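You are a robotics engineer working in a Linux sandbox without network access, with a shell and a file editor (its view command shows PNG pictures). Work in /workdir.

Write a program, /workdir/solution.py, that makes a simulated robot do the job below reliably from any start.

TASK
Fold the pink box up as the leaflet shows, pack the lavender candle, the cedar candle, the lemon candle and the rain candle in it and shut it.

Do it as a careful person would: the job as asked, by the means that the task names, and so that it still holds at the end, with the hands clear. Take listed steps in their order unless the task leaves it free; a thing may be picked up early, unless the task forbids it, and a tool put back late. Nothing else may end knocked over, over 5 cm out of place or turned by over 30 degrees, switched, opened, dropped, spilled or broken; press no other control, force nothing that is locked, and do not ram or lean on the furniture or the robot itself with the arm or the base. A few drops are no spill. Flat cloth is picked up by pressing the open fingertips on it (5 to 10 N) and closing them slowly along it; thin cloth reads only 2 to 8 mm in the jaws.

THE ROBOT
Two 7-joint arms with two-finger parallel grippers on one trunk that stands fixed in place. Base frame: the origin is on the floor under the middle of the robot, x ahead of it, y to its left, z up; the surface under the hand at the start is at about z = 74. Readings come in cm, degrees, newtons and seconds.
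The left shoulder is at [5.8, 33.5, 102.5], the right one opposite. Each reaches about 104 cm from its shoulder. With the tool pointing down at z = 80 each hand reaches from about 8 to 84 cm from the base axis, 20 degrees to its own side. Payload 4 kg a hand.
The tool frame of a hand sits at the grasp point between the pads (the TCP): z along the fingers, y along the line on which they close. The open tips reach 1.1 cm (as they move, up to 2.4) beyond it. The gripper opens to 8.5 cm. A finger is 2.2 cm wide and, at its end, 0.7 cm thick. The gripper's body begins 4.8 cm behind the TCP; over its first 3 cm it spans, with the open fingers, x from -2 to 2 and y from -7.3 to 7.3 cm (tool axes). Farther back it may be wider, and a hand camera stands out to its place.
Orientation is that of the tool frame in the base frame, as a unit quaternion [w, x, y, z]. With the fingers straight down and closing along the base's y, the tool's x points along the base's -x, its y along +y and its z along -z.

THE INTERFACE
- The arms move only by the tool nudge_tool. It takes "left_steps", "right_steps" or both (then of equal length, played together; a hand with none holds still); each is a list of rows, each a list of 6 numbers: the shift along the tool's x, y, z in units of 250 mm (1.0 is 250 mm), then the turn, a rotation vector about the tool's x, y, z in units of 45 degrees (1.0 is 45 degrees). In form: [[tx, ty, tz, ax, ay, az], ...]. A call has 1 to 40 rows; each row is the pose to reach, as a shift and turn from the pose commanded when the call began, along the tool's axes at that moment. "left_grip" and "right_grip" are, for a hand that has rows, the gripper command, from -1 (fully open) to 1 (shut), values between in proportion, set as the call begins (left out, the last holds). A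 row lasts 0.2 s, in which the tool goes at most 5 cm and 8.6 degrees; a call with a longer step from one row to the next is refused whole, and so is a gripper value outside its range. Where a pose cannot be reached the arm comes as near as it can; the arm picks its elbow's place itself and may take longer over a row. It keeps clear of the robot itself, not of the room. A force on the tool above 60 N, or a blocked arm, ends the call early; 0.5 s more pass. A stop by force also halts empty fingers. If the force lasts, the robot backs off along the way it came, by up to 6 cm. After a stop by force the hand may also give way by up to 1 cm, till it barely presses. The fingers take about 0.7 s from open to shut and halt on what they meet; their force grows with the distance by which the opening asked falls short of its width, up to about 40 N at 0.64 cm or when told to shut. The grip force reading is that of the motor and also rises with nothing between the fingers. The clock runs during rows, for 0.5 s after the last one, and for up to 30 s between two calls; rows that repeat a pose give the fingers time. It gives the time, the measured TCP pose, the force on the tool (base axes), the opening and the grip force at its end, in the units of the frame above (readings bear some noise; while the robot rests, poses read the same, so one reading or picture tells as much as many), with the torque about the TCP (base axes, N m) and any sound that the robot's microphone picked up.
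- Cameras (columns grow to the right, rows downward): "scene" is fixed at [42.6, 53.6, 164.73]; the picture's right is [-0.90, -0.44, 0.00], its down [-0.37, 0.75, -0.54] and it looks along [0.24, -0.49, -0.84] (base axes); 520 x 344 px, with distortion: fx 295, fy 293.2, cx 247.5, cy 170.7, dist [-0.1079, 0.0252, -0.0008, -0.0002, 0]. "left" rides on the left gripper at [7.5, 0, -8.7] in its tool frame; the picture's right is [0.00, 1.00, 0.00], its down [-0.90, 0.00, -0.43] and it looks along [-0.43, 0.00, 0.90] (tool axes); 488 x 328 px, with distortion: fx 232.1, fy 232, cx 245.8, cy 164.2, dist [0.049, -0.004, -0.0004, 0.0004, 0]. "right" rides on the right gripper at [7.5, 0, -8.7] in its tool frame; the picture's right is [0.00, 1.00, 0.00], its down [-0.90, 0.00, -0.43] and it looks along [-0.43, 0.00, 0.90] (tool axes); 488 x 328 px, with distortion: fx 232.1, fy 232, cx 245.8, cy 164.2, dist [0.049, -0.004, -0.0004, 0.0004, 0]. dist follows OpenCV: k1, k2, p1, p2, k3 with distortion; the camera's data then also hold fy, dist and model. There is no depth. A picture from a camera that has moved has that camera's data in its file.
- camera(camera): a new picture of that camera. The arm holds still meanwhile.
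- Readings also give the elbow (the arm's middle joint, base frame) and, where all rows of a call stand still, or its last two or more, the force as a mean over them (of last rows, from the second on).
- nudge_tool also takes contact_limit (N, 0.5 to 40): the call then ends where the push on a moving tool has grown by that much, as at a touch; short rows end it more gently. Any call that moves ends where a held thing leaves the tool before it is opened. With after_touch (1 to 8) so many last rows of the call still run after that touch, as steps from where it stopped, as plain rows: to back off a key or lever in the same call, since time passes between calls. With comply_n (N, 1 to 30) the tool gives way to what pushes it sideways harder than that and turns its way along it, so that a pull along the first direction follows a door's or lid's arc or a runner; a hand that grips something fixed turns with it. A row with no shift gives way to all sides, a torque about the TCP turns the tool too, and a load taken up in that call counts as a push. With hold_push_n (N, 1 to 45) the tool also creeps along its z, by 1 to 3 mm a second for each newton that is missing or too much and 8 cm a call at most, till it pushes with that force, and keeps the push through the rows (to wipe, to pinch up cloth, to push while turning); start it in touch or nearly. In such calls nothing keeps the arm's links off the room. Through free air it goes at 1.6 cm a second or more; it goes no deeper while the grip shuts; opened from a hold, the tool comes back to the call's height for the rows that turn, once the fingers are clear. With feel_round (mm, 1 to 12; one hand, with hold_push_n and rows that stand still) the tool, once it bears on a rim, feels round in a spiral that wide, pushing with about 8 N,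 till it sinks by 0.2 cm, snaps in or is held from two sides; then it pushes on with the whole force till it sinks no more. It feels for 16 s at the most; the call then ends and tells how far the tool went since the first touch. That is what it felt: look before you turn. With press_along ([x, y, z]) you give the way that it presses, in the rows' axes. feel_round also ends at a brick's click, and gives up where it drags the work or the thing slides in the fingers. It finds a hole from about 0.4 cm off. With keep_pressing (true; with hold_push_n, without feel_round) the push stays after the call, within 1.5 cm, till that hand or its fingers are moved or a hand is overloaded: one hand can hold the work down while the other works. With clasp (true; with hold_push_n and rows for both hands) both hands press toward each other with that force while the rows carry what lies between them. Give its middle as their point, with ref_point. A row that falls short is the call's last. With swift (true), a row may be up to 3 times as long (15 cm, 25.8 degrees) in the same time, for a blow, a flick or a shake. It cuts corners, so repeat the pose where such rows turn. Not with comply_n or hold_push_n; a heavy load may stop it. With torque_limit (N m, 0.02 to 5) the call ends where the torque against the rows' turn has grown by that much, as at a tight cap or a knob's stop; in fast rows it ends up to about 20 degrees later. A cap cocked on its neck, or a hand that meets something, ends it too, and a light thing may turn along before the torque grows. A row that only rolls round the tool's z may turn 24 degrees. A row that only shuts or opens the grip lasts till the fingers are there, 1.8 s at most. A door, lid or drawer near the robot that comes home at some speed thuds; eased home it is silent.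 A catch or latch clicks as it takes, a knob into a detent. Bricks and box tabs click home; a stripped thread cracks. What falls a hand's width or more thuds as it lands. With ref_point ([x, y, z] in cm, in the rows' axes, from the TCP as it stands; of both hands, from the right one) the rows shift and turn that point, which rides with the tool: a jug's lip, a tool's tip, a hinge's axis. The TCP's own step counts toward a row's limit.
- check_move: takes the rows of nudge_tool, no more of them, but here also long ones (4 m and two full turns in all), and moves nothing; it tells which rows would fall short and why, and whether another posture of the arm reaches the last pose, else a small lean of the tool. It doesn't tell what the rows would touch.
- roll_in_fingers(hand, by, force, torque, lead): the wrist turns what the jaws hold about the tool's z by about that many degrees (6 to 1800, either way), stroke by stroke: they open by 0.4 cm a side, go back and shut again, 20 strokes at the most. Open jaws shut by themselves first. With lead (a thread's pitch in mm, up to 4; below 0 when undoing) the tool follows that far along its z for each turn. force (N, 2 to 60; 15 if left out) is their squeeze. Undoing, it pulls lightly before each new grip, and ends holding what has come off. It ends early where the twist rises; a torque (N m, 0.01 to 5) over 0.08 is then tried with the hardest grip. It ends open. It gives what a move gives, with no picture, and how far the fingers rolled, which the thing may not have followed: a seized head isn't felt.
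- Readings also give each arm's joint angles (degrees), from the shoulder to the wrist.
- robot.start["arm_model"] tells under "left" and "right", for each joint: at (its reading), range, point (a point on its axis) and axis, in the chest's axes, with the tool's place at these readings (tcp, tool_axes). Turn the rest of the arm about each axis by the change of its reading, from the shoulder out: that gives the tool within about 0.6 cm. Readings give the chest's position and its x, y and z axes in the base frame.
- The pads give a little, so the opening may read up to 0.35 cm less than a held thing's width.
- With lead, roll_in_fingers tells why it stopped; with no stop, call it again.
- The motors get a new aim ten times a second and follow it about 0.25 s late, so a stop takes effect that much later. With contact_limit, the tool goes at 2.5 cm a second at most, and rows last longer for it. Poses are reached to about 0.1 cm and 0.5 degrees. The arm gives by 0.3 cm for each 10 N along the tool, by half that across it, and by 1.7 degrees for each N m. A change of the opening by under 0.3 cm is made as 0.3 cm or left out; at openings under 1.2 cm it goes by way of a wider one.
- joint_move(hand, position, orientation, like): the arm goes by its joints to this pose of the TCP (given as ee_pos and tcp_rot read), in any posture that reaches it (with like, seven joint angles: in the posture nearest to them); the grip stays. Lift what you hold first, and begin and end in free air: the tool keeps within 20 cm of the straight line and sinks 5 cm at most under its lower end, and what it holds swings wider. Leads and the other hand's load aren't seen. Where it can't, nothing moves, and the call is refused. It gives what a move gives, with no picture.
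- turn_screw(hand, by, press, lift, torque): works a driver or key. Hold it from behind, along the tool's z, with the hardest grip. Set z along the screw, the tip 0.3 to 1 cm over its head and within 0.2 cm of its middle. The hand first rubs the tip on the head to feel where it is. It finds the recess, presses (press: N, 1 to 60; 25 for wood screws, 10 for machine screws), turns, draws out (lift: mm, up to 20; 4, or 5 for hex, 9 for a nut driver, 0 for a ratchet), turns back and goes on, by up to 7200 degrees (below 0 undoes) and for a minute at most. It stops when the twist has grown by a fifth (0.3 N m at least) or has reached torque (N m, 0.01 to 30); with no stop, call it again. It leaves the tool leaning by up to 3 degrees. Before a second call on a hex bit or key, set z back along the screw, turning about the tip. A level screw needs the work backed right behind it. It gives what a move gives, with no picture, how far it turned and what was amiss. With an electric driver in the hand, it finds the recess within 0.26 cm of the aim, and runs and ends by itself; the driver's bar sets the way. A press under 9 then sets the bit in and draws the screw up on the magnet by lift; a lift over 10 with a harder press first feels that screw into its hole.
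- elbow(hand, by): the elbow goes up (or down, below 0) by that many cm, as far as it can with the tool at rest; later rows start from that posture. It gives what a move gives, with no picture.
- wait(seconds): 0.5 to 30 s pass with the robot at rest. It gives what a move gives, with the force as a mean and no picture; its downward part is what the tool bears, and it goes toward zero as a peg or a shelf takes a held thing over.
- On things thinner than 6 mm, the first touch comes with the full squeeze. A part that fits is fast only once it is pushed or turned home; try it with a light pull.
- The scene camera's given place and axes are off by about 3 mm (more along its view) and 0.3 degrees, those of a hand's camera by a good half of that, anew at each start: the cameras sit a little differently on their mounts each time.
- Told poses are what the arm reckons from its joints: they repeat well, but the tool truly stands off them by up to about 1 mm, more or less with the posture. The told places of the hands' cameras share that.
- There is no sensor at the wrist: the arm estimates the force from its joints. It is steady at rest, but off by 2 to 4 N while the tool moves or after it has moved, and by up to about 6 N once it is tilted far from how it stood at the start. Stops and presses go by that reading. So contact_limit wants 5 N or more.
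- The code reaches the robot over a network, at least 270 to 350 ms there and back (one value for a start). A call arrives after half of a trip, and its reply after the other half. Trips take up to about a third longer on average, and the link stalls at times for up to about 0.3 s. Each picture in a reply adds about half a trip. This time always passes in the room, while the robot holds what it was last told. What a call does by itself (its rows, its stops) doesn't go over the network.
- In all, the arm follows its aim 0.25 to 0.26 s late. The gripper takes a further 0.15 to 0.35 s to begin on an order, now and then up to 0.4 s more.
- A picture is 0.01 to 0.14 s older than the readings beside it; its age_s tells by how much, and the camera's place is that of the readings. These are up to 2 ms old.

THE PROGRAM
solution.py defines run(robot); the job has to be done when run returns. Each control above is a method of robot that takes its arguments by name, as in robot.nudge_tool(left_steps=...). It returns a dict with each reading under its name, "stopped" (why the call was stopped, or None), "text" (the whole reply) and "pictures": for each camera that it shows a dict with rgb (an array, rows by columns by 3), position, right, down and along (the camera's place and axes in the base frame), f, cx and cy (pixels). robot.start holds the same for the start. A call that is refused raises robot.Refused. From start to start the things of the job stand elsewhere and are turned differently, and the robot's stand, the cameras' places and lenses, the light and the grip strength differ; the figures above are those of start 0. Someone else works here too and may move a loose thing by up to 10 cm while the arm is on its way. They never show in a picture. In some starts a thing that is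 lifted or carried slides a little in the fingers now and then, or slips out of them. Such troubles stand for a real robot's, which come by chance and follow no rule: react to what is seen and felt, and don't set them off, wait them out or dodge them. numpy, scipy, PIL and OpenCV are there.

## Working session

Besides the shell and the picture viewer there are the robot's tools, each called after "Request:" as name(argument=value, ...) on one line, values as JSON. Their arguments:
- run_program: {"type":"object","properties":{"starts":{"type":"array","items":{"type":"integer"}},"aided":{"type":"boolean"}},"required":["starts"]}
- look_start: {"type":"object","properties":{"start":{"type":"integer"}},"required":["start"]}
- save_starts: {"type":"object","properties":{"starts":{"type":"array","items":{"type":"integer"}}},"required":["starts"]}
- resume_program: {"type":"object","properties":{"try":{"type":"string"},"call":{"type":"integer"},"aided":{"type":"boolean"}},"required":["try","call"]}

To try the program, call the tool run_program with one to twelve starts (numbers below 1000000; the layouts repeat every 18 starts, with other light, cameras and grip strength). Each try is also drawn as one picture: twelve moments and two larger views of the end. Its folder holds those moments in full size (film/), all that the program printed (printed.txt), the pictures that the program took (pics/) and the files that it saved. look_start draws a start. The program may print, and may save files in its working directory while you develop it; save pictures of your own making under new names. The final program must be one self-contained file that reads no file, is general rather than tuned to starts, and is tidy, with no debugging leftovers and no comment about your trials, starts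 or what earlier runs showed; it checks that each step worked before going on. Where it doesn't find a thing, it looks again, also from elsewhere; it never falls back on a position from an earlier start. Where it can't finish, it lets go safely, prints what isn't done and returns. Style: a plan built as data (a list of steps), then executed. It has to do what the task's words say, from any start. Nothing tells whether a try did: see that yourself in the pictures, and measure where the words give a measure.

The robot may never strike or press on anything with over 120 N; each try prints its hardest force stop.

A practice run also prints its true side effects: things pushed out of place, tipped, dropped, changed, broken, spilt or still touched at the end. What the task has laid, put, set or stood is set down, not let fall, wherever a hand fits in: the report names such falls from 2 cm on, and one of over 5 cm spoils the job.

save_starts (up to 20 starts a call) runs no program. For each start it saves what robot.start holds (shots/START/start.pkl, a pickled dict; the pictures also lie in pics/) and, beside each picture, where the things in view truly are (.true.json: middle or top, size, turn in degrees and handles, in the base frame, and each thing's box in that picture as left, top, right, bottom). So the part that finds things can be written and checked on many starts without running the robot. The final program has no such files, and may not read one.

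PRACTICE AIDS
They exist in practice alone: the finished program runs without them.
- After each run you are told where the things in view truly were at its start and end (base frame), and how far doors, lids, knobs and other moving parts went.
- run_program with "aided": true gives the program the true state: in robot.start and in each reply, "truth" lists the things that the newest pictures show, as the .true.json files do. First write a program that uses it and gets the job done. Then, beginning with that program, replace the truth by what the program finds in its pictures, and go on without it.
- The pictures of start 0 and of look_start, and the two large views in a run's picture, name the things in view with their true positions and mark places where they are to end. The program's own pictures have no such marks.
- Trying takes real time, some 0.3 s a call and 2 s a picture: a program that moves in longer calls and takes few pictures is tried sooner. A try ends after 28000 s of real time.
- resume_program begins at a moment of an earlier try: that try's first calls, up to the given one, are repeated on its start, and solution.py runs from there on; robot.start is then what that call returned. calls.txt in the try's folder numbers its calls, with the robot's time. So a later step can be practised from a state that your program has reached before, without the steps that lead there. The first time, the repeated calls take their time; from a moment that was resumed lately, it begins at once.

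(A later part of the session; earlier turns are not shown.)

```bash
cd /workdir; cat my/lib0.py
```

```text
import numpy as np, cv2, pickle, json
from scipy.spatial.transform import Rotation as Rot, Slerp

def quat_R(q):
    return Rot.from_quat([q[1], q[2], q[3], q[0]]).as_matrix()
def R_quat(R):
    x,y,z,w = Rot.from_matrix(R).as_quat(); return [float(w),float(x),float(y),float(z)]
def unit(v):
    v=np.asarray(v,float); return v/np.linalg.norm(v)
def frame(z, y):
    z=unit(z); y=np.asarray(y,float); y=unit(y-z*(y@z)); return np.column_stack([np.cross(y,z),y,z])
def rot(axis,deg):
    return Rot.from_rotvec(unit(axis)*np.radians(deg)).as_matrix()

class Arms:
    def __init__(s, robot):
        s.r=robot; s.last=robot.start; s.cmd={}; s.n=0
        for h in ('left','right'): s.sync(h)
    def meas(s,h):
        return np.array(s.last[h+'_ee_pos'],float), quat_R(s.last[h+'_tcp_rot'])
    def sync(s,h): s.cmd[h]=s.meas(h)
    def path(s,h,ways,step=4.0,turn=8.0):
        out=[]; p,R=s.cmd[h]
        for q,Q in ways:
            q=np.asarray(q,float); rv=Rot.from_matrix(R.T@Q).as_rotvec()
            n=max(1,int(np.ceil(max(np.linalg.norm(q-p)/step,np.degrees(np.linalg.norm(rv))/turn))))
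            for i in range(1,n+1): out.append((p+(q-p)*i/n, R@Rot.from_rotvec(rv*i/n).as_matrix()))
            p,R=q,Q
        return out
    def rows(s,h,poses):
        p,R=s.cmd[h]
        return [[float(v) for v in np.r_[R.T@(q-p)/25, np.degrees(Rot.from_matrix(R.T@Q).as_rotvec())/45]] for q,Q in poses]
    def go(s,left=None,right=None,lg=None,rg=None,step=4.0,turn=8.0,**kw):
        P={}
        for h,w,g in (('left',left,lg),('right',right,rg)):
            if w is not None: P[h]=s.path(h,w,step,turn)
            elif g is not None: P[h]=[s.cmd[h]]*4
        n=max(len(v) for v in P.values())
        for h in P: P[h]=P[h]+[P[h][-1]]*(n-len(P[h]))
        for i in range(0,n,40):
            a={h+'_steps':s.rows(h,P[h][i:i+40]) for h in P}
            for h,g in (('left',lg),('right',rg)):
                if g is not None: a[h+'_grip']=float(np.clip(1-2*g/8.5,-1,1))
            s.last=s.r.nudge_tool(**a,**kw); s.n+=1
            ex=[l for l in s.last['text'].split('\n') if not l.startswith(('t:','left_','right_','chest','left joints','right joints','hardest','stops so far'))]
            if ex and 'contact_limit' not in kw: print('   >>',s.n,[e[:110] for e in ex])
            for h in P: s.cmd[h]=P[h][i:i+40][-1]
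            if s.last['stopped'] and 'held thing' in s.last['stopped'] and not kw.get('_again'):
                print('held-thing stop; going on')
                for h in P: s.sync(h)
                return s.go(**{h:[P[h][-1]] for h in P},step=step,turn=turn,**kw)
            if s.last['stopped']:
                print('STOPPED',s.last['stopped'][:75]) if 'contact_limit' not in kw else None
                for h in P: s.sync(h)
                break
        for h in P:
            p,R=s.meas(h); e=np.linalg.norm(p-s.cmd[h][0]); a=np.degrees(Rot.from_matrix(R.T@s.cmd[h][1]).magnitude())
            if e>1.0 or a>2: print('off',h,round(e,2),round(a,1),s.last[h+'_joint angles'])
            if e>1.5 or a>4: s.sync(h)
        return s.last
    def cam(s,c):
        r=s.r.camera(camera=c); s.n+=1; s.lastcam=r
        return r['pictures'][c]

def tip_len(w):
    return 1.1+np.sqrt(5.75**2-(3.7-(8.54-w)/2)**2)-4.4
SHORT={'right side':'nS','left side':'fS','right front ear':'nFE','left front ear':'fFE','right back ear':'nBE','left back ear':'fBE','front wall':'FW','wall top':'WT','inner wall':'IW','back wall':'BW','lid':'LID','lid flap':'FLAP','right lid wing':'nW','left lid wing':'fW'}
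def tr(r):
    return {t['name']:t for t in r.get('truth',[])}
def show(A,tag='',r=None):
    r=r or A.last; T=tr(r)
    s=' '.join(f"{SHORT[n[9:]]}={t['now']:.0f}" for n,t in T.items() if 'now' in t)
    b=T.get('pink box')
    f=lambda v:'['+' '.join(f'{x:.1f}' for x in v)+']'
    L=A.last
    print(f"#{A.n} {tag}: L{f(L['left_ee_pos'])} F{f(L['left_contact_force'])} R{f(L['right_ee_pos'])} F{f(L['right_contact_force'])} E{f(L['left_elbow'])} | {(b['centre'],b['yaw'],b['tilt']) if b else None} {s}")
class Box:
    def __init__(s,c,yaw,z=74.0):
        s.o=np.array([c[0],c[1],z]); s.R=rot([0,0,1],yaw)
    def p(s,x,y,z): return s.o+s.R@np.array([x,y,z],float)
    def tip(s,xyz,R,w=0,off=(0,0)):
        Q=s.R@R
        return (s.p(*xyz)-Q@np.array([off[0],off[1],tip_len(w)]),Q)
def true_box(r):
    T=tr(r); b=T['pink box']; return Box(b['centre'],b['yaw']+180)
D=frame([0,0,-1],[0,1,0])
X,Y,Z=np.eye(3)
D2=rot(Z,180)@D
def true_box(r):
    T=tr(r); b=T['pink box']; yaw=b['yaw']+180; c=np.array(b['centre'][:2])
    loc={'pink box back wall':(0,-8.65),'pink box front wall':(0,8.65),'pink box right side':(-8.15,0),'pink box left side':(8.15,0)}
    P=[(np.zeros(2),c)]+[(np.array(v),np.array(T[n]['pivot'][:2])) for n,v in loc.items() if n in T]
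    if len(P)>=3:
        a=np.array([p[0] for p in P]); w=np.array([p[1] for p in P]); am=a.mean(0); wm=w.mean(0); a=a-am; w=w-wm
        yaw=np.degrees(np.arctan2((a[:,0]*w[:,1]-a[:,1]*w[:,0]).sum(),(a*w).sum())); c=wm-rot(Z,yaw)[:2,:2]@am
    return Box(c,yaw)
def flip(A):
    p=A.cmd['right'][0]; q=A.cmd['left'][0]
    A.go(right=[(p,rot(Z,a)@D) for a in (-90,-180)],left=[(q,rot(Z,a)@D) for a in (90,180)],lg=0,rg=0)
def hold(A,h,B,xy,R,depth=0.8,w=0,above=7):
    A.go(**{h:[B.tip((*xy,above),R,w),B.tip((*xy,1.2),R,w)]})
    A.go(**{h:[B.tip((*xy,-0.5),R,w)]},step=0.2,contact_limit=8)
    p,Q=A.cmd[h]
    A.go(**{h:[(p-[0,0,depth],Q)]},step=0.3); show(A,'hold')
def up(A,h,dz=8):
    p,Q=A.cmd[h]; A.go(**{h:[(p+[0,0,dz],Q)]})

def wait(A,t):
    A.last=A.r.wait(seconds=t); A.n+=1
def lean(toward,deg,R=None):
    """tool whose wrist leans toward the given level direction"""
    return rot(np.cross(Z,toward),deg)@(D2 if R is None else R)
def fold_pose(B,h,d0,L,a,R,s=1.2,w=0,zmin=None):
    d0=np.asarray(d0,float); t=np.radians(a); d=d0*np.cos(t)+Z*np.sin(t); n=-d0*np.sin(t)+Z*np.cos(t)
    ax=np.cross(d0,Z); tz=R[:,2]-ax*(R[:,2]@ax); tz=unit(tz)
    edge_first=tz@n<0
    c=np.asarray(h,float)+L*d-0.13*n+s*(tz if edge_first else -d)
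    f=unit(np.cross(ax,tz)); f=f if f@(n-d)>0 else -f
    m=f if edge_first else n
    rr=0.3; k=R.T@m
    off=np.abs(k[0])*(1.1-rr)+np.abs(k[1])*(0.72-rr)
    lead=np.abs((R.T@f)[0])*(1.1-rr)+np.abs((R.T@f)[1])*(0.72-rr)
    tip=c-f*lead-m*rr+tz*rr
    if zmin is not None: tip[2]=max(tip[2],zmin)
    return B.tip(tip,R,w)
```

```bash
cd /workdir; for f in e5 e6 e7 e8 e10; do echo "#### $f"; cat my/$f.py; done
```

```text
#### e5
EDGE=48.55
def s_slide(A):
    flip(A)
    A.go(right=[([40,-25,100],D2)],lg=8.5)
    for i in range(4):
        B=true_box(A.last); G=Box([EDGE+5.2,B.o[1]],0)
        yaw=np.degrees(np.arctan2(B.R[1,0],B.R[0,0])); print('box',B.o,yaw)
        if abs(B.o[0]-G.o[0])<0.4 and abs(yaw)<1.5: break
        hold(A,'left',B,(1,-5.5),D2,0.3,8.5,3)
        p,R=A.cmd['left']; q,Q=G.tip((1,-5.5,0),D2,8.5); q[2]=p[2]; q+=0.3*unit(q-p)
        A.go(left=[(q,Q)],step=0.5,turn=1); show(A,f'slid')
        up(A,'left',3)
    up(A,'left',4); A.go(lg=0)
RN=rot(X,12)@rot(Y,-40)@D2
def s_tip(A):
    B=true_box(A.last)
    hold(A,'left',B,(10.6,2),lean(Y,25,lean(X,5)),0.9)
    A.go(right=[B.tip((-18,-5,8),RN),B.tip((-18,-5,-2),RN),B.tip((-13.5,-5,-2),RN)]); show(A,'below')
    path=[fold_pose(B,(8.15,-5,0.13),-X,21.45,a,RN,1.8) for a in range(0,66,5)]
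    A.go(right=path,step=1.5); show(A,'tip'); A.cam('scene');A.cam('right')
    A.go(right=path[::-1]+[B.tip((-13.5,-5,-2),RN)],step=1.5); show(A,'down')
    up(A,'left',8); show(A,'free')
def s_near(A):
    B=true_box(A.last)
    hold(A,'left',B,(2.5,4.5),lean(Y,30),0.9)
    B=true_box(A.last)
    path=[fold_pose(B,(-8.15,-3,0.13),-X,5.15,a,rot(X,12)@rot(Y,-40+max(0,a-80)*0.3)@D2) for a in list(range(0,131,10))+[134,138]]
    A.go(right=[B.tip((-16,-3,-2),RN)]+path[:13],step=0.7); show(A,'120')
    for i in range(13,16):
        A.go(right=[path[i]],step=0.4); show(A,f'{i}')
    wait(A,10); show(A,'held')
    A.go(right=path[:6:-1]+[B.tip((-13,-3,5),RN),B.tip((-13,-6,12),RN)],step=1.5); show(A,'released')
    up(A,'left',10)
def s_far(A):
    B=true_box(A.last)
    RF=lean(Y,20,lean(X,5))
    A.go(left=[B.tip((15.2,4,8),RF)],right=[B.tip((-2,-4.5,12),lean(-Y,30))])
    hold(A,'right',B,(-2,-4.5),lean(-Y,30),0.9)
    B=true_box(A.last)
    path=[fold_pose(B,(8.05,3,0.13),X,5.15,a,RF,zmin=0.4) for a in list(range(10,131,10))+[134,138]]
    A.go(left=[B.tip((15.2,3,0.5),RF)]); show(A,'beside')
    for i in range(5):
        A.go(left=[path[i]],step=0.5); show(A,f'{i*10+10}')
    A.go(left=path[5:12],step=0.7); show(A,'120')
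    for i in range(12,15):
        A.go(left=[path[i]],step=0.4); show(A,f'{i}')
    A.go(left=path[:5:-1]+[B.tip((12,3,9),RF)],step=1.5); show(A,'released')
    A.cam('scene'); A.cam('left')
def run(robot):
    A=Arms(robot)
    for f in STAGES:
        f(A); print('== end of',f.__name__,'call',A.n)
STAGES=[s_slide,s_tip,s_near,s_far]
#### e6
def ear_pose(B,sx,sy,psi,phi,R,r=4.0,z=3.0,gap=0):
    f,s=np.radians(phi),np.radians(psi)
    u=np.array([sx*np.cos(f),0,np.sin(f)]); n=np.array([-sx*np.sin(f),0,np.cos(f)])
    e=sy*Y*np.cos(s)+n*np.sin(s); m=-sy*Y*np.sin(s)+n*np.cos(s); m[2]=0; m=unit(m)
    c=np.array([sx*8.15,sy*8.35,0.13])+4.3*u+r*e
    k=R.T@m; off=0.13+0.3+abs(k[0])*0.8+abs(k[1])*0.85+gap
    c=c-m*off
    tip=c+R[:,2]*(z-c[2])/R[2,2]
    return B.tip(tip,R)
def ear(A,B,h,sx,sy,R,top=160):
    p0=ear_pose(B,sx,sy,0,80,R,gap=1.2)
    A.go(**{h:[(p0[0]+[0,0,6],p0[1]),p0]}); show(A,'beside')
    path=[ear_pose(B,sx,sy,a,np.interp(a,[0,40,90,150],[82,88,82,72]),R) for a in range(0,top+1,10)]
    A.go(**{h:path[:5]},step=0.8); show(A,'40')
    A.go(**{h:path[5:10]},step=0.8); show(A,'90')
    A.go(**{h:path[10:14]},step=0.8); show(A,'130')
    for i in range(14,len(path)):
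        A.go(**{h:[path[i]]},step=0.8); show(A,f'{i*10}')
    back=path[:7:-1]
    A.go(**{h:back+[(back[-1][0]+[0,0,6],back[-1][1])]},step=1.5); show(A,'released')
def s_fe(A):
    B=true_box(A.last)
    R=lean(Y,8)
    ear(A,B,'left',1,1,R)
    B=true_box(A.last)
    ear(A,B,'left',-1,1,R)
    A.go(left=[B.tip((0,14,16),lean(Y,15))]); A.cam('left'); A.cam('scene')
def run(robot):
    A=Arms(robot)
    for f in STAGES:
        f(A); print('== end of',f.__name__,'call',A.n)
STAGES=[s_fe]
#### e7
def s_sides(A):
    B=true_box(A.last)
    for sx in (1,-1):
        R=lean(Y,10,lean(X*sx,8))
        P=lambda x,z: B.tip((sx*x,4,z),R)
        A.go(left=[P(12.5,10),P(12.5,3.6),P(11,3.6)]); A.go(left=[P(9.35,3.6)],step=0.5); show(A,'side in')
        A.go(left=[P(11.5,3.6),P(11.5,10)],step=2); show(A,'side')
def s_pre(A):
    B=true_box(A.last)
    R=lean(Y,45,lean(-X,8)); x=-7.2
    up(A,'right',6)
    F=lambda a,x,s=1.3: fold_pose(B,(x,14.43,0.13),Y,5.0,a,R,s)
    out=lambda P,d: (P[0]+B.R@np.array(d),P[1])
    A.go(left=[B.tip((x,22,10),R),out(F(-10,x),(0,3,0)),F(-10,x)]); show(A,'below')
    RH=lean(-Y,42)
    hold(A,'right',B,(0,14.75),RH,0.9,above=8)
    path=[F(a,x) for a in range(0,41,10)]
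    A.go(left=path,step=0.8); show(A,'40')
    A.go(left=path[::-1]+[out(F(0,x),(0,3,0)),out(F(0,x),(0,3,3))],step=1.5); show(A,'released')
    B=true_box(A.last)
    A.go(right=[B.tip((0,14.4,2),RH),B.tip((0,11.3,1.5),RH)],step=1); show(A,'holder off')
    A.go(right=[B.tip((0,11.3,-0.5),RH)],step=0.4); show(A,'holder on')
    B=true_box(A.last)
    A.go(left=[out(F(0,x),(0,3,0)),F(0,x)])
    path=[F(a,np.interp(a,[50,90],[x,-1])) for a in range(0,141,10)]
    for i,j in ((0,5),(5,10),(10,12),(12,13)):
        A.go(left=path[i:j],step=0.8); show(A,f'{j*10-10}')
    A.go(left=path[12:6:-1]+[B.tip((x,21,4),R)],step=2); show(A,'released')
    up(A,'right',8)
    B=true_box(A.last)
    hold(A,'right',B,(-1,-4),lean(-Y,30),0.9,above=8)
def s_fw(A):
    B=true_box(A.last)
    R=lean(Y,45,lean(-X,8)); x=-7.2
    out=lambda P,d: (P[0]+B.R@np.array(d),P[1])
    path=[fold_pose(B,(x,8.65,0.13),Y,5.9,a,R,1.5) for a in range(-10,71,10)]
    A.go(left=[out(path[0],(0,3,0)),path[0]]); show(A,'below')
    A.go(left=path[:5],step=1); show(A,'30')
    A.go(left=path[5:],step=1); show(A,'70')
    A.go(left=path[:4:-1]+[B.tip((x,19,2),R)],step=2); show(A,'released')
def s_roll(A):
    B=true_box(A.last); w=4.5
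    P=lambda y,z,t,w=w: B.tip((0,y,z),lean(Y,t),w,(0,-w/2))
    A.go(left=[P(19,2,50),P(17,1.6,50)],lg=w); show(A,'behind')
    A.go(left=[P(14.5,1.6,50),P(12,3.0,50)],step=1); show(A,'a')
    A.go(left=[P(9.1,3.9,50)],step=0.7); show(A,'b')
    for t in (35,20,5):
        A.go(left=[P(9.05,3.8,t)],step=0.7,turn=4); show(A,f'lean {t}')
    A.go(left=[P(9.2,3.8,-10)],step=0.5,turn=4); show(A,'lean -10')
    for w,z,t in ((3.9,3.0,-8),(3.2,2.2,-5),(2.3,1.6,-2),(1.5,1.3,0),(0.95,1.3,0)):
        if w<2 and w>1: up(A,'right',6); show(A,'holder off')
        A.go(left=[P(9.0-t*0.045,z,t,w)]*5,lg=w); show(A,f'w {w} {A.last["left_width"]} {A.last["left_gripper_force"]}')
    A.go(lg=2.5); show(A,'open')
    A.go(left=[P(10,10,0,2.5),B.tip((-4,0,18),D2)]); show(A,'up'); A.cam('left')
def run(robot):
    A=Arms(robot)
    for f in STAGES:
        f(A); print('== end of',f.__name__,'call',A.n)
STAGES=[s_sides,s_pre,s_fw,s_roll]
#### e8
def run(robot):
    A=Arms(robot)
    B=true_box(A.last)
    A.go(left=[B.tip((0,8.2,10),D2),B.tip((0,8.2,6.0),D2)],lg=0); show(A,'above')
    for z in (5.3,4.9,4.5,4.1):
        A.go(left=[B.tip((0,8.2,z),D2)],step=0.2); show(A,f'press {z}')
    A.go(left=[B.tip((0,8.2,10),D2)]); show(A,'up')
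    A.go(left=[B.tip((-6,2,12),lean(-Y,15))]); show(A,'look'); A.cam('left')
#### e10
EDGE=48.55
def RNs(s,a=40): return lean(s*Y,12,lean(-X,a))
def yaw_of(B): return np.degrees(np.arctan2(B.R[1,0],B.R[0,0]))
def two_drag(A,G,pl=(0,0),pr=(0,-24),depth=0.6):
    B=true_box(A.last); RL,RR=lean(Y,5),lean(-Y,10)
    A.go(left=[B.tip((*pl,9),RL),B.tip((*pl,1),RL)],right=[B.tip((*pr,9),RR),B.tip((*pr,1),RR)])
    A.go(left=[B.tip((*pl,0.26-depth),RL)],right=[B.tip((*pr,0.26-depth),RR)],step=0.3); show(A,'pressed')
    A.go(left=[G.tip((*pl,0.26-depth),RL)],right=[G.tip((*pr,0.26-depth),RR)],step=0.5,turn=1); show(A,'dragged')
    A.go(left=[G.tip((*pl,9),RL)],right=[G.tip((*pr,9),RR)]); show(A,'up')
def s_slide(A):
    A.go(right=[([55,-25,92],lean(-Y,20))],left=[([53,0,92],lean(Y,10))])
    for i in range(3):
        B=true_box(A.last); G=Box([EDGE+4.0,7],0); print('box',B.o,yaw_of(B))
        if abs(B.o[0]-G.o[0])<0.3 and abs(yaw_of(B))<1: break
        two_drag(A,G)
def press(A,h,B,xy,R,depth=1.2,above=9):
    A.go(**{h:[B.tip((*xy,above),R),B.tip((*xy,1.2),R)]})
    A.go(**{h:[B.tip((*xy,0.26-depth+0.72*abs(R[2,1])+1.1*abs(R[2,0])),R)]},step=0.3); show(A,'press')
def s_tip2(A):
    B=true_box(A.last); RN=RNs(1)
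    press(A,'right',B,(10.2,-24),lean(-Y,25,lean(X,0)))
    A.go(left=[B.tip((-18,-21,8),RN),B.tip((-17,-21,-2),RN),B.tip((-12.2,-21,-2),RN)]); show(A,'below')
    path=[fold_pose(B,(7.75,-21,0.13),-X,19.75,a,RN,1.8) for a in range(-5,66,5)]
    A.go(left=path,step=1.5); show(A,'tip'); A.cam('scene')
    A.go(left=path[::-1]+[B.tip((-12.2,-21,-2),RN)],step=1.5); show(A,'down')
    up(A,'right',9); show(A,'free')
def s_nw(A):
    B=true_box(A.last)
    press(A,'right',B,(2.5,-27),lean(-Y,30))
    B=true_box(A.last)
    path=[fold_pose(B,(-7.75,-22,0.13),-X,4.25,a,RNs(1,40-max(0,a-80)*0.45)) for a in list(range(-10,151,10))]
    A.go(left=[B.tip((-16,-22,-2),RNs(1))]+path[:13],step=0.7); show(A,'110')
    for i in range(13,len(path)):
        A.go(left=[path[i]],step=0.4); show(A,f'{i*10-10}')
    A.go(left=path[:6:-1]+[B.tip((-13,-22,5),RNs(1)),B.tip((-13,-20,12),RNs(1,20))],step=1.5); show(A,'released')
    up(A,'right',9)
def s_fw(A):
    B=true_box(A.last)
    RF=lean(-Y,20,lean(X,0))
    A.go(right=[B.tip((14,-25,8),RF)],left=[B.tip((-2,-19,12),lean(Y,25))])
    press(A,'left',B,(-2,-19),lean(Y,25))
    B=true_box(A.last)
    A.go(right=[B.tip((14,-25,0.5),RF)]); show(A,'beside')
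    path=[fold_pose(B,(7.75,-24.5,0.13),X,4.25,a,RF,zmin=0.4) for a in list(range(10,151,10))]
    A.go(right=path[:11],step=0.6); show(A,'110')
    for i in range(11,len(path)):
        A.go(right=[path[i]],step=0.4); show(A,f'{i*10+10}')
    A.go(right=path[:5:-1]+[B.tip((12,-25,9),RF)],step=1.5); show(A,'released')
def run(robot):
    A=Arms(robot)
    for f in STAGES:
        f(A); print('== end of',f.__name__,'call',A.n)
STAGES=[s_slide,s_tip2,s_nw,s_fw]
```

```bash
cd /workdir; for f in e16 e17 e19 e20; do echo "#### $f"; cat my/$f.py; done; cat my/last.sh my/pics.py my/proj.py my/kin.py; ls runs
```

```text
#### e16
def ear_pose(B,sx,sy,psi,phi,R,r=4.0,z=3.0,gap=0):
    f,s=np.radians(phi),np.radians(psi)
    u=np.array([sx*np.cos(f),0,np.sin(f)]); n=np.array([-sx*np.sin(f),0,np.cos(f)])
    e=sy*Y*np.cos(s)+n*np.sin(s); m=-sy*Y*np.sin(s)+n*np.cos(s); m[2]=0; m=unit(m)
    c=np.array([sx*8.15,sy*8.35,0.13])+4.3*u+r*e
    k=R.T@m; off=0.13+0.3+abs(k[0])*0.8+abs(k[1])*0.85+gap
    c=c-m*off
    tip=c+R[:,2]*(z-c[2])/R[2,2]
    return B.tip(tip,R)
def s_flap(A):
    B=true_box(A.last)
    R=lean(-Y,45,lean(-X,8)); x=-5.6
    F=lambda a,x,s=1.3: fold_pose(B,(x,-30.1,0.13),-Y,4.35,a,R,s)
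    out=lambda P,d: (P[0]+B.R@np.array(d),P[1])
    A.go(right=[B.tip((10,-30,12),lean(-Y,30)),B.tip((x,-37,10),R),out(F(-10,x),(0,-3,3))])
    A.go(right=[out(F(-10,x),(0,-3,0)),F(-10,x)],step=1); show(A,'below')
    path=[F(a,x) for a in range(0,101,10)]
    A.go(right=path,step=0.7); show(A,'100')
    A.go(right=path[:2:-1]+[B.tip((x,-38,3),R),B.tip((x,-36,10),R)],step=1.5); show(A,'released')
    up(A,'left',10)
def s_be(A):
    B=true_box(A.last)
    press(A,'left',B,(0,0),lean(Y,15),above=11)
    for sx in (1,-1):
        B=true_box(A.last); R=lean(-Y,8)
        p0=ear_pose(B,sx,-1,70,89,R,gap=0.5)
        A.go(right=[(p0[0]+[0,0,7],R),p0])
        path=[ear_pose(B,sx,-1,a,89,R) for a in range(80,171,10)]
        A.go(right=path,step=0.8); show(A,'top')
        back=path[::-1]+[p0]
        A.go(right=back+[(back[-1][0]+[0,0,7],back[-1][1])],step=1.5); show(A,'released')
def s_bw(A):
    B=true_box(A.last)
    R=lean(-Y,45,lean(-X,8)); x=-6
    F=lambda a,x: fold_pose(B,(x,-8.65,0.13),-Y,21.45,a,R,2.5)
    out=lambda P,d: (P[0]+B.R@np.array(d),P[1])
    A.go(right=[B.tip((x,-38,10),R),out(F(-2,x),(0,-5,5)),out(F(-2,x),(0,-5,0)),F(-2,x)],step=2); show(A,'below')
    path=[F(a,np.interp(a,[10,40],[x,0])) for a in range(0,101,5)]
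    for i,j in ((0,3),(3,5)):
        A.go(right=path[i:j],step=1.5); show(A,f'{j*5-5}')
STAGES=[s_flap,s_be,s_bw]
#### e17
def RD(a=40,b=12): return lean(-Y,b,lean(-X,a,D))
def s_bw(A):
    up(A,'left',4); A.sync('left')
    B=true_box(A.last)
    press(A,'left',B,(0,-2),lean(Y,12),above=3)
    B=true_box(A.last)
    p=B.p(-12,-22,18); R0=lean(-Y,10,lean(-X,20))
    A.go(right=[(p,R0)])
    A.go(right=[(p,lean(-Y,10,lean(-X,20,rot(Z,a)@D2))) for a in (90,180)])
    R=RD()
    def F(a,gap=0,x=-6.9):
        t=np.radians(a); d=-Y*np.cos(t)+Z*np.sin(t); n=Y*np.sin(t)+Z*np.cos(t)
        c=np.array([x,-8.65,0.13])+4.0*d-(0.13+gap+np.interp(a,[0,45,90],[1.7,1.7,1.0]))*n
        return B.tip(c,R)
    A.go(right=[B.tip((-12,-12.6,10),R),F(0,0.5,-11)])
    A.go(right=[F(0,0.5)],step=1); show(A,'below')
    path=[F(a) for a in range(0,101,10)]
    for i,j in ((0,2),(2,4),(4,7),(7,9),(9,10)):
        A.go(right=path[i:j],step=0.8); show(A,f'{j*10-10}')
    A.go(right=path[9:2:-1]+[F(25,0.5),F(25,0.5,-12)],step=1.5); show(A,'released')
    A.go(right=[B.tip((-14,-14,12),R),(p+[0,-5,8],lean(-Y,10,lean(-X,10,D)))])
    A.go(right=[(p+[0,-5,8],lean(-Y,10,rot(Z,a)@D)) for a in (-90,-180)])
    up(A,'left',12); show(A,'free'); A.cam('scene')
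def s_back(A):
    B=true_box(A.last); G=Box([EDGE+14,B.o[1]],0)
    P=lambda B,x,z: B.tip((x,-2,z),D2,8.5)
    A.go(left=[P(B,-11.5,12)],lg=8.5)
    A.go(left=[P(B,-11.5,2.5),P(B,-9.4,2.5)],step=2)
    A.go(left=[P(G,-9.4,2.5)],step=1); show(A,'pushed')
    A.go(left=[P(G,-11.5,2.5),P(G,-11.5,15)]); show(A,'up')
T0={'lavender':(66.6,41.9),'cedar':(58.1,38.6),'lemon':(62.7,-34.8),'rain':(74.3,-32.1)}
def s_pack(A):
    B=true_box(A.last)
    for n,h,sx,sy in (('lavender','left',1,1),('cedar','left',-1,1),('rain','right',1,-1),('lemon','right',-1,-1)):
        c=T0[n]; s=1 if h=='left' else -1
        Rg=rot(Z,45*sx*sy)@D2
        hi=74+(14 if h=='left' else 24)
        A.go(**{h:[([c[0],c[1],hi],Rg),([c[0],c[1],82],Rg)],h[0]+'g':8.5})
        A.go(**{h:[([c[0],c[1],76.6],Rg)]},step=1.5)
        A.go(**{h[0]+'g':4.6})
        Q=B.R@Rg
        A.go(**{h:[([c[0],c[1],hi],Rg),(B.p(3.1*sx,3.1*sy,hi-74),Q),(B.p(3.1*sx,3.1*sy,8),Q)]})
        A.go(**{h:[(B.p(3.1*sx,3.1*sy,2.95),Q)]},step=1)
        A.go(**{h[0]+'g':6.0})
        A.go(**{h:[(B.p(3.1*sx,3.1*sy,hi-74),Q)]},step=3)
        if sx<0: A.go(**{h:[([58,s*30,hi],D2)],h[0]+'g':0})
    A.cam('scene'); show(A,'packed',A.lastcam)
def corner(B,y,z,t):
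    return B.tip((0,y,z),lean(Y,t),0,(0,0.72))
def s_shut1(A):
    B=Box([62.55,7.0],0); B=true_box(A.last) if 'pink box' in tr(A.last) else B
    RL=lean(Y,45)
    L=lambda z,dy=0: B.tip((0,8.5+dy,z),RL,0,(0,-0.72))
    A.go(left=[L(10),L(6.5)]); A.go(left=[L(4.7)],step=0.3); show(A,'hold'); print(A.last['left_joint angles'])
    B=true_box(A.last); print(B.o,yaw_of(B))
    def P(beta,t,back=0,s=1.2):
        b=np.radians(beta); d=-Y*np.cos(b)+Z*np.sin(b); n=Y*np.sin(b)+Z*np.cos(b)
        c=np.array([0,-8.65,0.13])+(5.15-s)*d-0.13*n-back*Y
        return B.tip(c,lean(-Y,t),8.5,(0,4.25))
    A.go(right=[B.tip((0,-38,20),lean(-Y,40),8.5),B.tip((0,-36,10),lean(-Y,70),8.5),P(45,70,22)],rg=8.5); show(A,'behind'); print(A.last['right_joint angles'])
    A.go(right=[P(45,70,0)],step=1.5); show(A,f'in')
    A.go(right=[P(70,70),P(88,62),P(89,50),P(89,42)],step=0.7,turn=3); show(A,f't 42')
    A.go(left=[L(6.5,0.5),B.tip((0,12.5,7),lean(Y,25))],step=1); show(A,'left off')
    A.go(right=[P(89,27)],step=0.7,turn=3); show(A,f't 27'); A.cam('left'); A.cam('right')
STAGES=[s_bw,s_back,s_pack,s_shut1]
#### e19
def ear_pose(B,sx,sy,psi,phi,R,r=4.0,z=3.0,gap=0):
    f,s=np.radians(phi),np.radians(psi)
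    u=np.array([sx*np.cos(f),0,np.sin(f)]); n=np.array([-sx*np.sin(f),0,np.cos(f)])
    e=sy*Y*np.cos(s)+n*np.sin(s); m=-sy*Y*np.sin(s)+n*np.cos(s); m[2]=0; m=unit(m)
    c=np.array([sx*8.15,sy*8.35,0.13])+4.3*u+r*e
    k=R.T@m; off=0.13+0.3+abs(k[0])*0.8+abs(k[1])*0.85+gap
    c=c-m*off
    tip=c+R[:,2]*(z-c[2])/R[2,2]
    return B.tip(tip,R)
def s_flap(A):
    B=true_box(A.last)
    R=lean(-Y,45,lean(-X,8)); x=-5.6
    F=lambda a,x,s=1.3: fold_pose(B,(x,-30.1,0.13),-Y,4.35,a,R,s)
    out=lambda P,d: (P[0]+B.R@np.array(d),P[1])
    A.go(right=[B.tip((10,-30,12),lean(-Y,30)),B.tip((x,-37,10),R),out(F(-10,x),(0,-3,3))])
    A.go(right=[out(F(-10,x),(0,-3,0)),F(-10,x)],step=1); show(A,'below')
    path=[F(a,x) for a in range(0,101,10)]
    A.go(right=path,step=0.7); show(A,'100')
    A.go(right=path[:2:-1]+[B.tip((x,-38,3),R),B.tip((x,-36,10),R)],step=1.5); show(A,'released')
    up(A,'left',10)
def s_be(A):
    B=true_box(A.last)
    press(A,'left',B,(0,0),lean(Y,15),above=11)
    for sx in (1,-1):
        B=true_box(A.last); R=lean(-Y,8)
        p0=ear_pose(B,sx,-1,70,89,R,gap=0.5)
        A.go(right=[(p0[0]+[0,0,7],R),p0])
        path=[ear_pose(B,sx,-1,a,89,R) for a in range(80,171,10)]
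        A.go(right=path,step=0.8); show(A,'top')
        back=path[::-1]+[p0]
        A.go(right=back+[(back[-1][0]+[0,0,7],back[-1][1])],step=1.5); show(A,'released')
def RD(a=40,b=12): return lean(-Y,b,lean(-X,a,D))
def s_bw(A):
    up(A,'left',4); A.sync('left')
    B=true_box(A.last)
    press(A,'left',B,(0,-2),lean(Y,12),above=3)
    B=true_box(A.last)
    p=B.p(-12,-22,18); R0=lean(-Y,10,lean(-X,20))
    A.go(right=[(p,R0)])
    A.go(right=[(p,lean(-Y,10,lean(-X,20,rot(Z,a)@D2))) for a in (90,180)])
    R=RD()
    def F(a,gap=0,x=-6.9):
        t=np.radians(a); d=-Y*np.cos(t)+Z*np.sin(t); n=Y*np.sin(t)+Z*np.cos(t)
        c=np.array([x,-8.65,0.13])+4.0*d-(0.13+gap+np.interp(a,[0,45,90],[1.7,1.7,1.0]))*n
        return B.tip(c,R)
    A.go(right=[B.tip((-12,-12.6,10),R),F(0,0.5,-11)])
    A.go(right=[F(0,0.5)],step=1); show(A,'below')
    path=[F(a) for a in range(0,101,10)]
    for i,j in ((0,2),(2,4),(4,7),(7,9),(9,10)):
        A.go(right=path[i:j],step=0.8); show(A,f'{j*10-10}')
    A.go(right=path[9:2:-1]+[F(25,0.5),F(25,0.5,-12)],step=1.5); show(A,'released')
    A.go(right=[B.tip((-14,-14,12),R),(p+[0,-5,8],lean(-Y,10,lean(-X,10,D)))])
    A.go(right=[(p+[0,-5,8],lean(-Y,10,rot(Z,a)@D)) for a in (-90,-180)])
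    up(A,'left',12); show(A,'free'); A.cam('scene')
def s_back(A):
    B=true_box(A.last); G=Box([EDGE+14,B.o[1]],0)
    P=lambda B,x,z: B.tip((x,-2,z),D2,8.5)
    A.go(left=[P(B,-11.5,12)],lg=8.5)
    A.go(left=[P(B,-11.5,2.5),P(B,-9.4,2.5)],step=2)
    A.go(left=[P(G,-9.4,2.5)],step=1); show(A,'pushed')
    A.go(left=[P(G,-11.5,2.5),P(G,-11.5,15)]); show(A,'up')
T0={'lavender':(66.6,41.9),'cedar':(58.1,38.6),'lemon':(62.7,-34.8),'rain':(74.3,-32.1)}
def s_pack(A):
    B=true_box(A.last)
    for n,h,sx,sy in (('lavender','left',1,1),('cedar','left',-1,1),('rain','right',1,-1),('lemon','right',-1,-1)):
        c=T0[n]; s=1 if h=='left' else -1
        Rg=rot(Z,45*sx*sy)@D2
        hi=74+(14 if h=='left' else 20)
        A.go(**{h:[([c[0],c[1],hi],Rg),([c[0],c[1],82],Rg)],h[0]+'g':8.5})
        A.go(**{h:[([c[0],c[1],76.6],Rg)]},step=1.5)
        A.go(**{h[0]+'g':4.6})
        Q=B.R@Rg
        A.go(**{h:[([c[0],c[1],hi],Rg),(B.p(3.1*sx,3.1*sy-(0 if h=='left' else 6),hi-74),Q),(B.p(3.1*sx,3.1*sy,11),Q),(B.p(3.1*sx,3.1*sy,8),Q)]})
        A.go(**{h:[(B.p(3.1*sx,3.1*sy,2.95),Q)]},step=1)
        A.go(**{h[0]+'g':6.0})
        A.go(**{h:[(B.p(3.1*sx,3.1*sy,11),Q),(B.p(3.1*sx,3.1*sy-(0 if h=='left' else 6),hi-74),Q)]},step=3)
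        if sx<0: A.go(**{h:[([58,s*30,hi],D2)],h[0]+'g':0})
    A.cam('scene'); show(A,'packed',A.lastcam)
def s_shut2(A):
    B=true_box(A.lastcam)
    RL=lean(Y,45)
    C=lambda y,z: B.tip((0,y,z),RL,0,(0,0.72))
    print('tool y',RL[:,1])
    A.go(left=[C(13,12),C(11,4.4)]); A.go(left=[C(8.9,4.4)],step=0.7); show(A,'block'); print(A.last['left_joint angles'])
    def P(beta,t,back=0,s=1.2):
        b=np.radians(beta); d=-Y*np.cos(b)+Z*np.sin(b); n=Y*np.sin(b)+Z*np.cos(b)
        c=np.array([0,-8.65,0.13])+(5.15-s)*d-0.13*n-back*Y
        return B.tip(c,lean(-Y,t),8.5,(0,4.25))
    A.go(right=[B.tip((0,-38,20),lean(-Y,40),8.5),B.tip((0,-36,10),lean(-Y,70),8.5),P(45,70,22)],rg=8.5); show(A,'behind')
    A.go(right=[P(45,70,0)],step=1.5); show(A,f'in')
    A.go(right=[P(70,70),P(88,62),P(89,50),P(89,42)],step=0.7,turn=3); show(A,f't 42')
    A.go(right=[P(89,33)],step=0.7,turn=3); show(A,f't 33')
    A.go(left=[C(12,4.4),C(12,8.5)],step=1); show(A,'left off')
    A.go(right=[P(89,25.5)],step=0.7,turn=3); show(A,f't 25')
    def F(th,phi,r):
        t=np.radians(th); a=np.radians(th-phi)
        p=np.array([-8.65,5.28])+16.3*np.array([np.cos(t),np.sin(t)])+r*np.array([np.cos(a),np.sin(a)])+0.13*np.array([-np.sin(a),np.cos(a)])
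        return C(*p)
    A.go(left=[C(12,11),F(22,45,3.3)],step=1); show(A,'at flap')
    A.go(left=[F(22,a,3.3) for a in (60,75,90,100,106)],step=0.6); show(A,'flap in'); A.cam('left')
    A.go(left=[F(18,106,3.2)],right=[P(89,22.5)],step=0.4,turn=1); show(A,'18')
    A.go(left=[F(14.5,106,2.6)],right=[P(89,20)],step=0.4,turn=1); show(A,'14')
    A.go(left=[F(11,104,1.7)],right=[P(89,17.5)],step=0.4,turn=1); show(A,'11')
    A.go(left=[C(10.5,7),C(12,10)],step=1); show(A,'left off')
    for t in (14,11,8,6):
        A.go(right=[P(89,t)],step=0.7,turn=2); show(A,f't {t}')
    p,R=A.cmd['right']
    A.go(right=[(p+B.R@[0,-1,0.5],R)],step=0.5); show(A,'off')
    A.go(right=[(p+B.R@[0,-2,8],R)],step=0.5); show(A,'off')
    wait(A,10); show(A,'later'); A.cam('scene'); A.cam('right'); A.cam('left')


def s_nw2(A):
    up(A,'left',6); A.sync('left'); A.sync('right')
    B=true_box(A.last)
    A.go(right=[B.tip((8,-27,12),lean(-Y,30))])
    A.go(left=[B.tip((-2,-19,12),lean(Y,25)),B.tip((-12,-20,12),RNs(1,20))])
    press(A,'right',B,(2.5,-27),lean(-Y,30))
    B=true_box(A.last)
    path=[fold_pose(B,(-7.75,-22,0.13),-X,4.25,a,RNs(1,40-max(0,a-80)*0.45)) for a in list(range(60,171,10))]
    A.go(left=[B.tip((-12,-22,5),RNs(1))]+path[:9],step=0.7); show(A,'140')
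    for i in range(9,len(path)):
        A.go(left=[path[i]],step=0.4); show(A,f'{i*10+60}')
    A.go(left=path[:0:-1]+[B.tip((-13,-22,5),RNs(1)),B.tip((-13,-20,12),RNs(1,20))],step=1.5); show(A,'released')
    up(A,'right',9)
def s_fw2(A):
    B=true_box(A.last)
    RF=lean(-Y,20,lean(X,0))
    A.go(right=[B.tip((12,-25,9),RF)],left=[B.tip((-2,-19,12),lean(Y,25))])
    press(A,'left',B,(-2,-19),lean(Y,25))
    B=true_box(A.last)
    path=[fold_pose(B,(7.75,-24.5,0.13),X,4.25,a,RF,zmin=0.4) for a in list(range(60,171,10))]
    A.go(right=path[:9],step=0.6); show(A,'140')
    for i in range(9,len(path)):
        A.go(right=[path[i]],step=0.4); show(A,f'{i*10+60}')
    A.go(right=path[:0:-1]+[B.tip((12,-25,9),RF)],step=1.5); show(A,'released')
STAGES=[s_nw2,s_fw2,s_flap,s_be,s_bw,s_back,s_pack,s_shut2]
#### e20
def s_shut3(A):
    B=true_box(A.last)
    RL=lean(Y,45)
    C=lambda y,z: B.tip((0,y,z),RL,0,(0,0.72))
    A.go(left=[C(13,12),C(11,4.4)]); A.go(left=[C(8.6,4.4)],step=0.7); show(A,'block')
    def P(beta,t,back=0,s=1.2):
        b=np.radians(beta); d=-Y*np.cos(b)+Z*np.sin(b); n=Y*np.sin(b)+Z*np.cos(b)
        c=np.array([0,-8.65,0.13])+(5.15-s)*d-0.13*n-back*Y
        return B.tip(c,lean(-Y,t),8.5,(0,4.25))
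    A.go(right=[B.tip((0,-38,20),lean(-Y,40),8.5),B.tip((0,-36,10),lean(-Y,70),8.5),P(45,70,22)],rg=8.5)
    A.go(right=[P(45,70,0)],step=1.5); show(A,f'in')
    A.go(right=[P(70,70),P(88,62),P(90,50),P(90,42),P(90,38)],step=0.7,turn=3); show(A,f't 38')
    def G(d,a): return C(-8.65+d*np.cos(np.radians(a)),5.28+d*np.sin(np.radians(a)))
    A.go(left=[C(12,4.4),G(22,15),G(20.5,24)],step=1.5); show(A,'left off')
    A.go(left=[G(18.5,24),G(17,22.5),G(15.3,20)],step=0.6); show(A,'flap in')
    A.go(left=[G(15.3,14)],right=[P(90,31)],step=0.4,turn=1.75); show(A,'a')
    A.go(left=[G(15.3,8)],right=[P(90,25)],step=0.4,turn=1.5); show(A,'b')
    A.go(left=[G(15.5,5.5)],right=[P(90,21)],step=0.2,turn=1); show(A,'c')
    A.go(left=[G(16.1,5.5)],right=[P(90,18)],step=0.2,turn=1); show(A,'d')
    A.go(left=[C(10.5,7),C(12,10)],step=1); show(A,'left off')
    if A.last['right_contact_force'][2]>8: return
    for t in (14,11,8,6):
        A.go(right=[P(90,t)],step=0.7,turn=2); show(A,f't {t}')
    p,R=A.cmd['right']
    A.go(right=[(p+B.R@[0,-1,0.5],R)],step=0.5); show(A,'off')
    A.go(right=[(p+B.R@[0,-2,8],R)],step=0.5); show(A,'off')
    wait(A,10); show(A,'later'); A.cam('scene'); A.cam('right'); A.cam('left')
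STAGES=[s_shut3]
R=$(ls -d /workdir/runs/* | tail -1); echo $R; sed -e 's/=-0/=0/g' -e 's/ [A-Za-z]*=0\b//g' -e 's/\[\]$//' $R/printed.txt | cut -c1-${1:-220}
import sys,glob,os
from PIL import Image
R=sorted(glob.glob('/workdir/runs/*'))[-1] if len(sys.argv)<2 or sys.argv[1]=='-' else glob.glob('/workdir/runs/'+sys.argv[1]+'*')[0]
fs=[f for f in sorted(glob.glob(R+'/pics/*.png')) if not os.path.basename(f).startswith('000')]
if len(sys.argv)>2: fs=eval('fs['+sys.argv[2]+']')
sc=float(sys.argv[3]) if len(sys.argv)>3 else 1
from PIL import ImageDraw
w,h=int(520*sc),int(344*sc); n=max(1,1600//w)
W=Image.new('RGB',(w*min(n,len(fs)),h*((len(fs)+n-1)//n)))
for i,f in enumerate(fs):
    im=Image.open(f); im=im.resize((int(im.width*sc),int(im.height*sc)),Image.LANCZOS); ImageDraw.Draw(im).text((3,3),os.path.basename(f),fill=(255,255,0)); W.paste(im,(i%n*w,i//n*h))
W.save('/workdir/my/z.png'); print(R,len(fs))
import numpy as np, cv2
def ray(p,uv):
    K=np.array([[p['f'],0,p['cx']],[0,p.get('fy',p['f']),p['cy']],[0,0,1]])
    n=cv2.undistortPoints(np.array(uv,float).reshape(-1,1,2),K,np.array(p['dist'],float)).reshape(-1,2)
    return n[:,:1]*np.array(p['right'])+n[:,1:]*np.array(p['down'])+np.array(p['along'])
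def onz(p,uv,z):
    d=ray(p,uv); o=np.array(p['position']); return o+d*((z-o[2])/d[:,2:])
def project(p,P):
    P=np.asarray(P,float); sh=P.shape[:-1]; d=P.reshape(-1,3)-np.array(p['position'])
    z=d@np.array(p['along']); x=d@np.array(p['right'])/z; y=d@np.array(p['down'])/z
    k1,k2,p1,p2,k3=p['dist']; r=x*x+y*y; f=1+k1*r+k2*r*r+k3*r**3
    u=p['f']*(x*f+2*p1*x*y+p2*(r+2*x*x))+p['cx']; v=p.get('fy',p['f'])*(y*f+p1*(r+2*y*y)+2*p2*x*y)+p['cy']
    bad=(z<=0)|(r>2.5); u[bad]=-1e4
    return np.stack([u,v],-1).reshape(*sh,2)
def load(path):
    import json
    p=json.load(open(path+'.json')); p['rgb']=cv2.imread(path+'.png')[...,::-1].copy(); return p
def ortho(p,c,yaw,xr,yr,z,res=30):
    a=np.radians(yaw); ex=np.array([np.cos(a),np.sin(a)]); ey=np.array([-np.sin(a),np.cos(a)])
    X,Y=np.meshgrid(np.arange(xr[1],xr[0],-1/res),np.arange(yr[1],yr[0],-1/res),indexing='ij')
    P=np.dstack([np.array(c[:2])+X[...,None]*ex+Y[...,None]*ey,np.full(X.shape,z)])
    uv=project(p,P).astype(np.float32)
    return cv2.remap(p['rgb'],uv[...,0],uv[...,1],cv2.INTER_CUBIC)
import numpy as np, pickle, sys
sys.path.insert(0,'/workdir/my')
from lib0 import *
S0=pickle.load(open('/workdir/shots/0/start.pkl','rb'))
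CH=np.array([0,0,102.48])
def rod(a,t):
    K=np.array([[0,-a[2],a[1]],[a[2],0,-a[0]],[-a[1],a[0],0]]); return np.eye(3)+np.sin(t)*K+(1-np.cos(t))*K@K
class Kin:
    def __init__(s,h):
        m=S0['arm_model'][h]; s.at=np.radians(m['at']); s.rg=np.radians(m['range']); s.pt=np.array(m['point'])+CH
        s.ax=np.array([unit(a) for a in m['axis']]); s.tcp=np.array(m['tcp'])+CH; s.R=np.array(m['tool_axes']).T; s.h=h
    def fk(s,q):
        R=np.eye(3); t=np.zeros(3); P=[];Ax=[]
        for i in range(7):
            P.append(R@s.pt[i]+t); Ax.append(R@s.ax[i])
            Q=rod(s.ax[i],q[i]-s.at[i]); t=t+R@(s.pt[i]-Q@s.pt[i]); R=R@Q
        return R@s.tcp+t,R@s.R,np.array(P),np.array(Ax)
    def ik(s,p,R,q,it=40,pull=0.0):
        q=q.copy()
        for k in range(it):
            t,Q,P,Ax=s.fk(q)
            e=np.r_[(p-t)/30,Rot.from_matrix(R@Q.T).as_rotvec()]
            if np.linalg.norm(e)<1e-4 and (k>3 or not pull): break
            J=np.vstack([np.cross(Ax,t-P).T/30,Ax.T])
            free=np.ones(7)
            for _ in range(2):
                Jf=J*free; Ji=Jf.T@np.linalg.inv(Jf@Jf.T+1e-3*np.eye(6)); dq=Ji@e
                if pull and k<4:
                    m=(q-s.rg.mean(1))/(np.diff(s.rg,axis=1)[:,0]/2); g=-pull*m**7
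                    dq+=(np.eye(7)-Ji@Jf)@(g*free)
                hit=((q+dq<s.rg[:,0])|(q+dq>s.rg[:,1]))&(free>0)
                if not hit.any(): break
                free[hit]=0
            dq*=min(1,0.3/(np.abs(dq).max()+1e-9)); q=np.clip(q+dq,s.rg[:,0],s.rg[:,1])
        t,Q,P,Ax=s.fk(q)
        return q,np.linalg.norm(p-t),np.degrees(Rot.from_matrix(R@Q.T).magnitude())
    def follow(s,ways,q=None):
        q=s.at.copy() if q is None else q; out=[]
        p,R=s.fk(q)[:2]
        for w,W in ways:
            w=np.asarray(w,float); rv=Rot.from_matrix(R.T@W).as_rotvec(); n=int(max(np.linalg.norm(w-p)/3,np.linalg.norm(rv)/0.12))+1
            for i in range(1,n+1): q,e,a=s.ik(p+(w-p)*i/n,R@Rot.from_rotvec(rv*i/n).as_matrix(),q,10,0.1)
            out.append((q.copy(),e,a)); p,R=w,W
        return out
K={h:Kin(h) for h in ('left','right')}
if __name__=='__main__':
    for h,q in (('right',[38.0,73.8,-59.7,130.5,119.8,116.8,-175.0]),('left',[-21.7,68.8,-50.6,83.1,24.1,28.6,158.6])):
        t,R,P,Ax=K[h].fk(np.radians(q)); print(t.round(1),R.round(2),P.round(1))
002_start0
003_start0
004_start0
005_start0
006_start0
007_start0
008_start0
009_start0
010_start0
011_start0
012_start0
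013_start0
014_start0
015_start0
016_start0
017_start0
018_start0
019_start0
020_start0
021_start0
022_start0
023_start0
024_start0
025_start0
026_start0
027_start0
028_start0
029_start0
030_start0
031_start0
```

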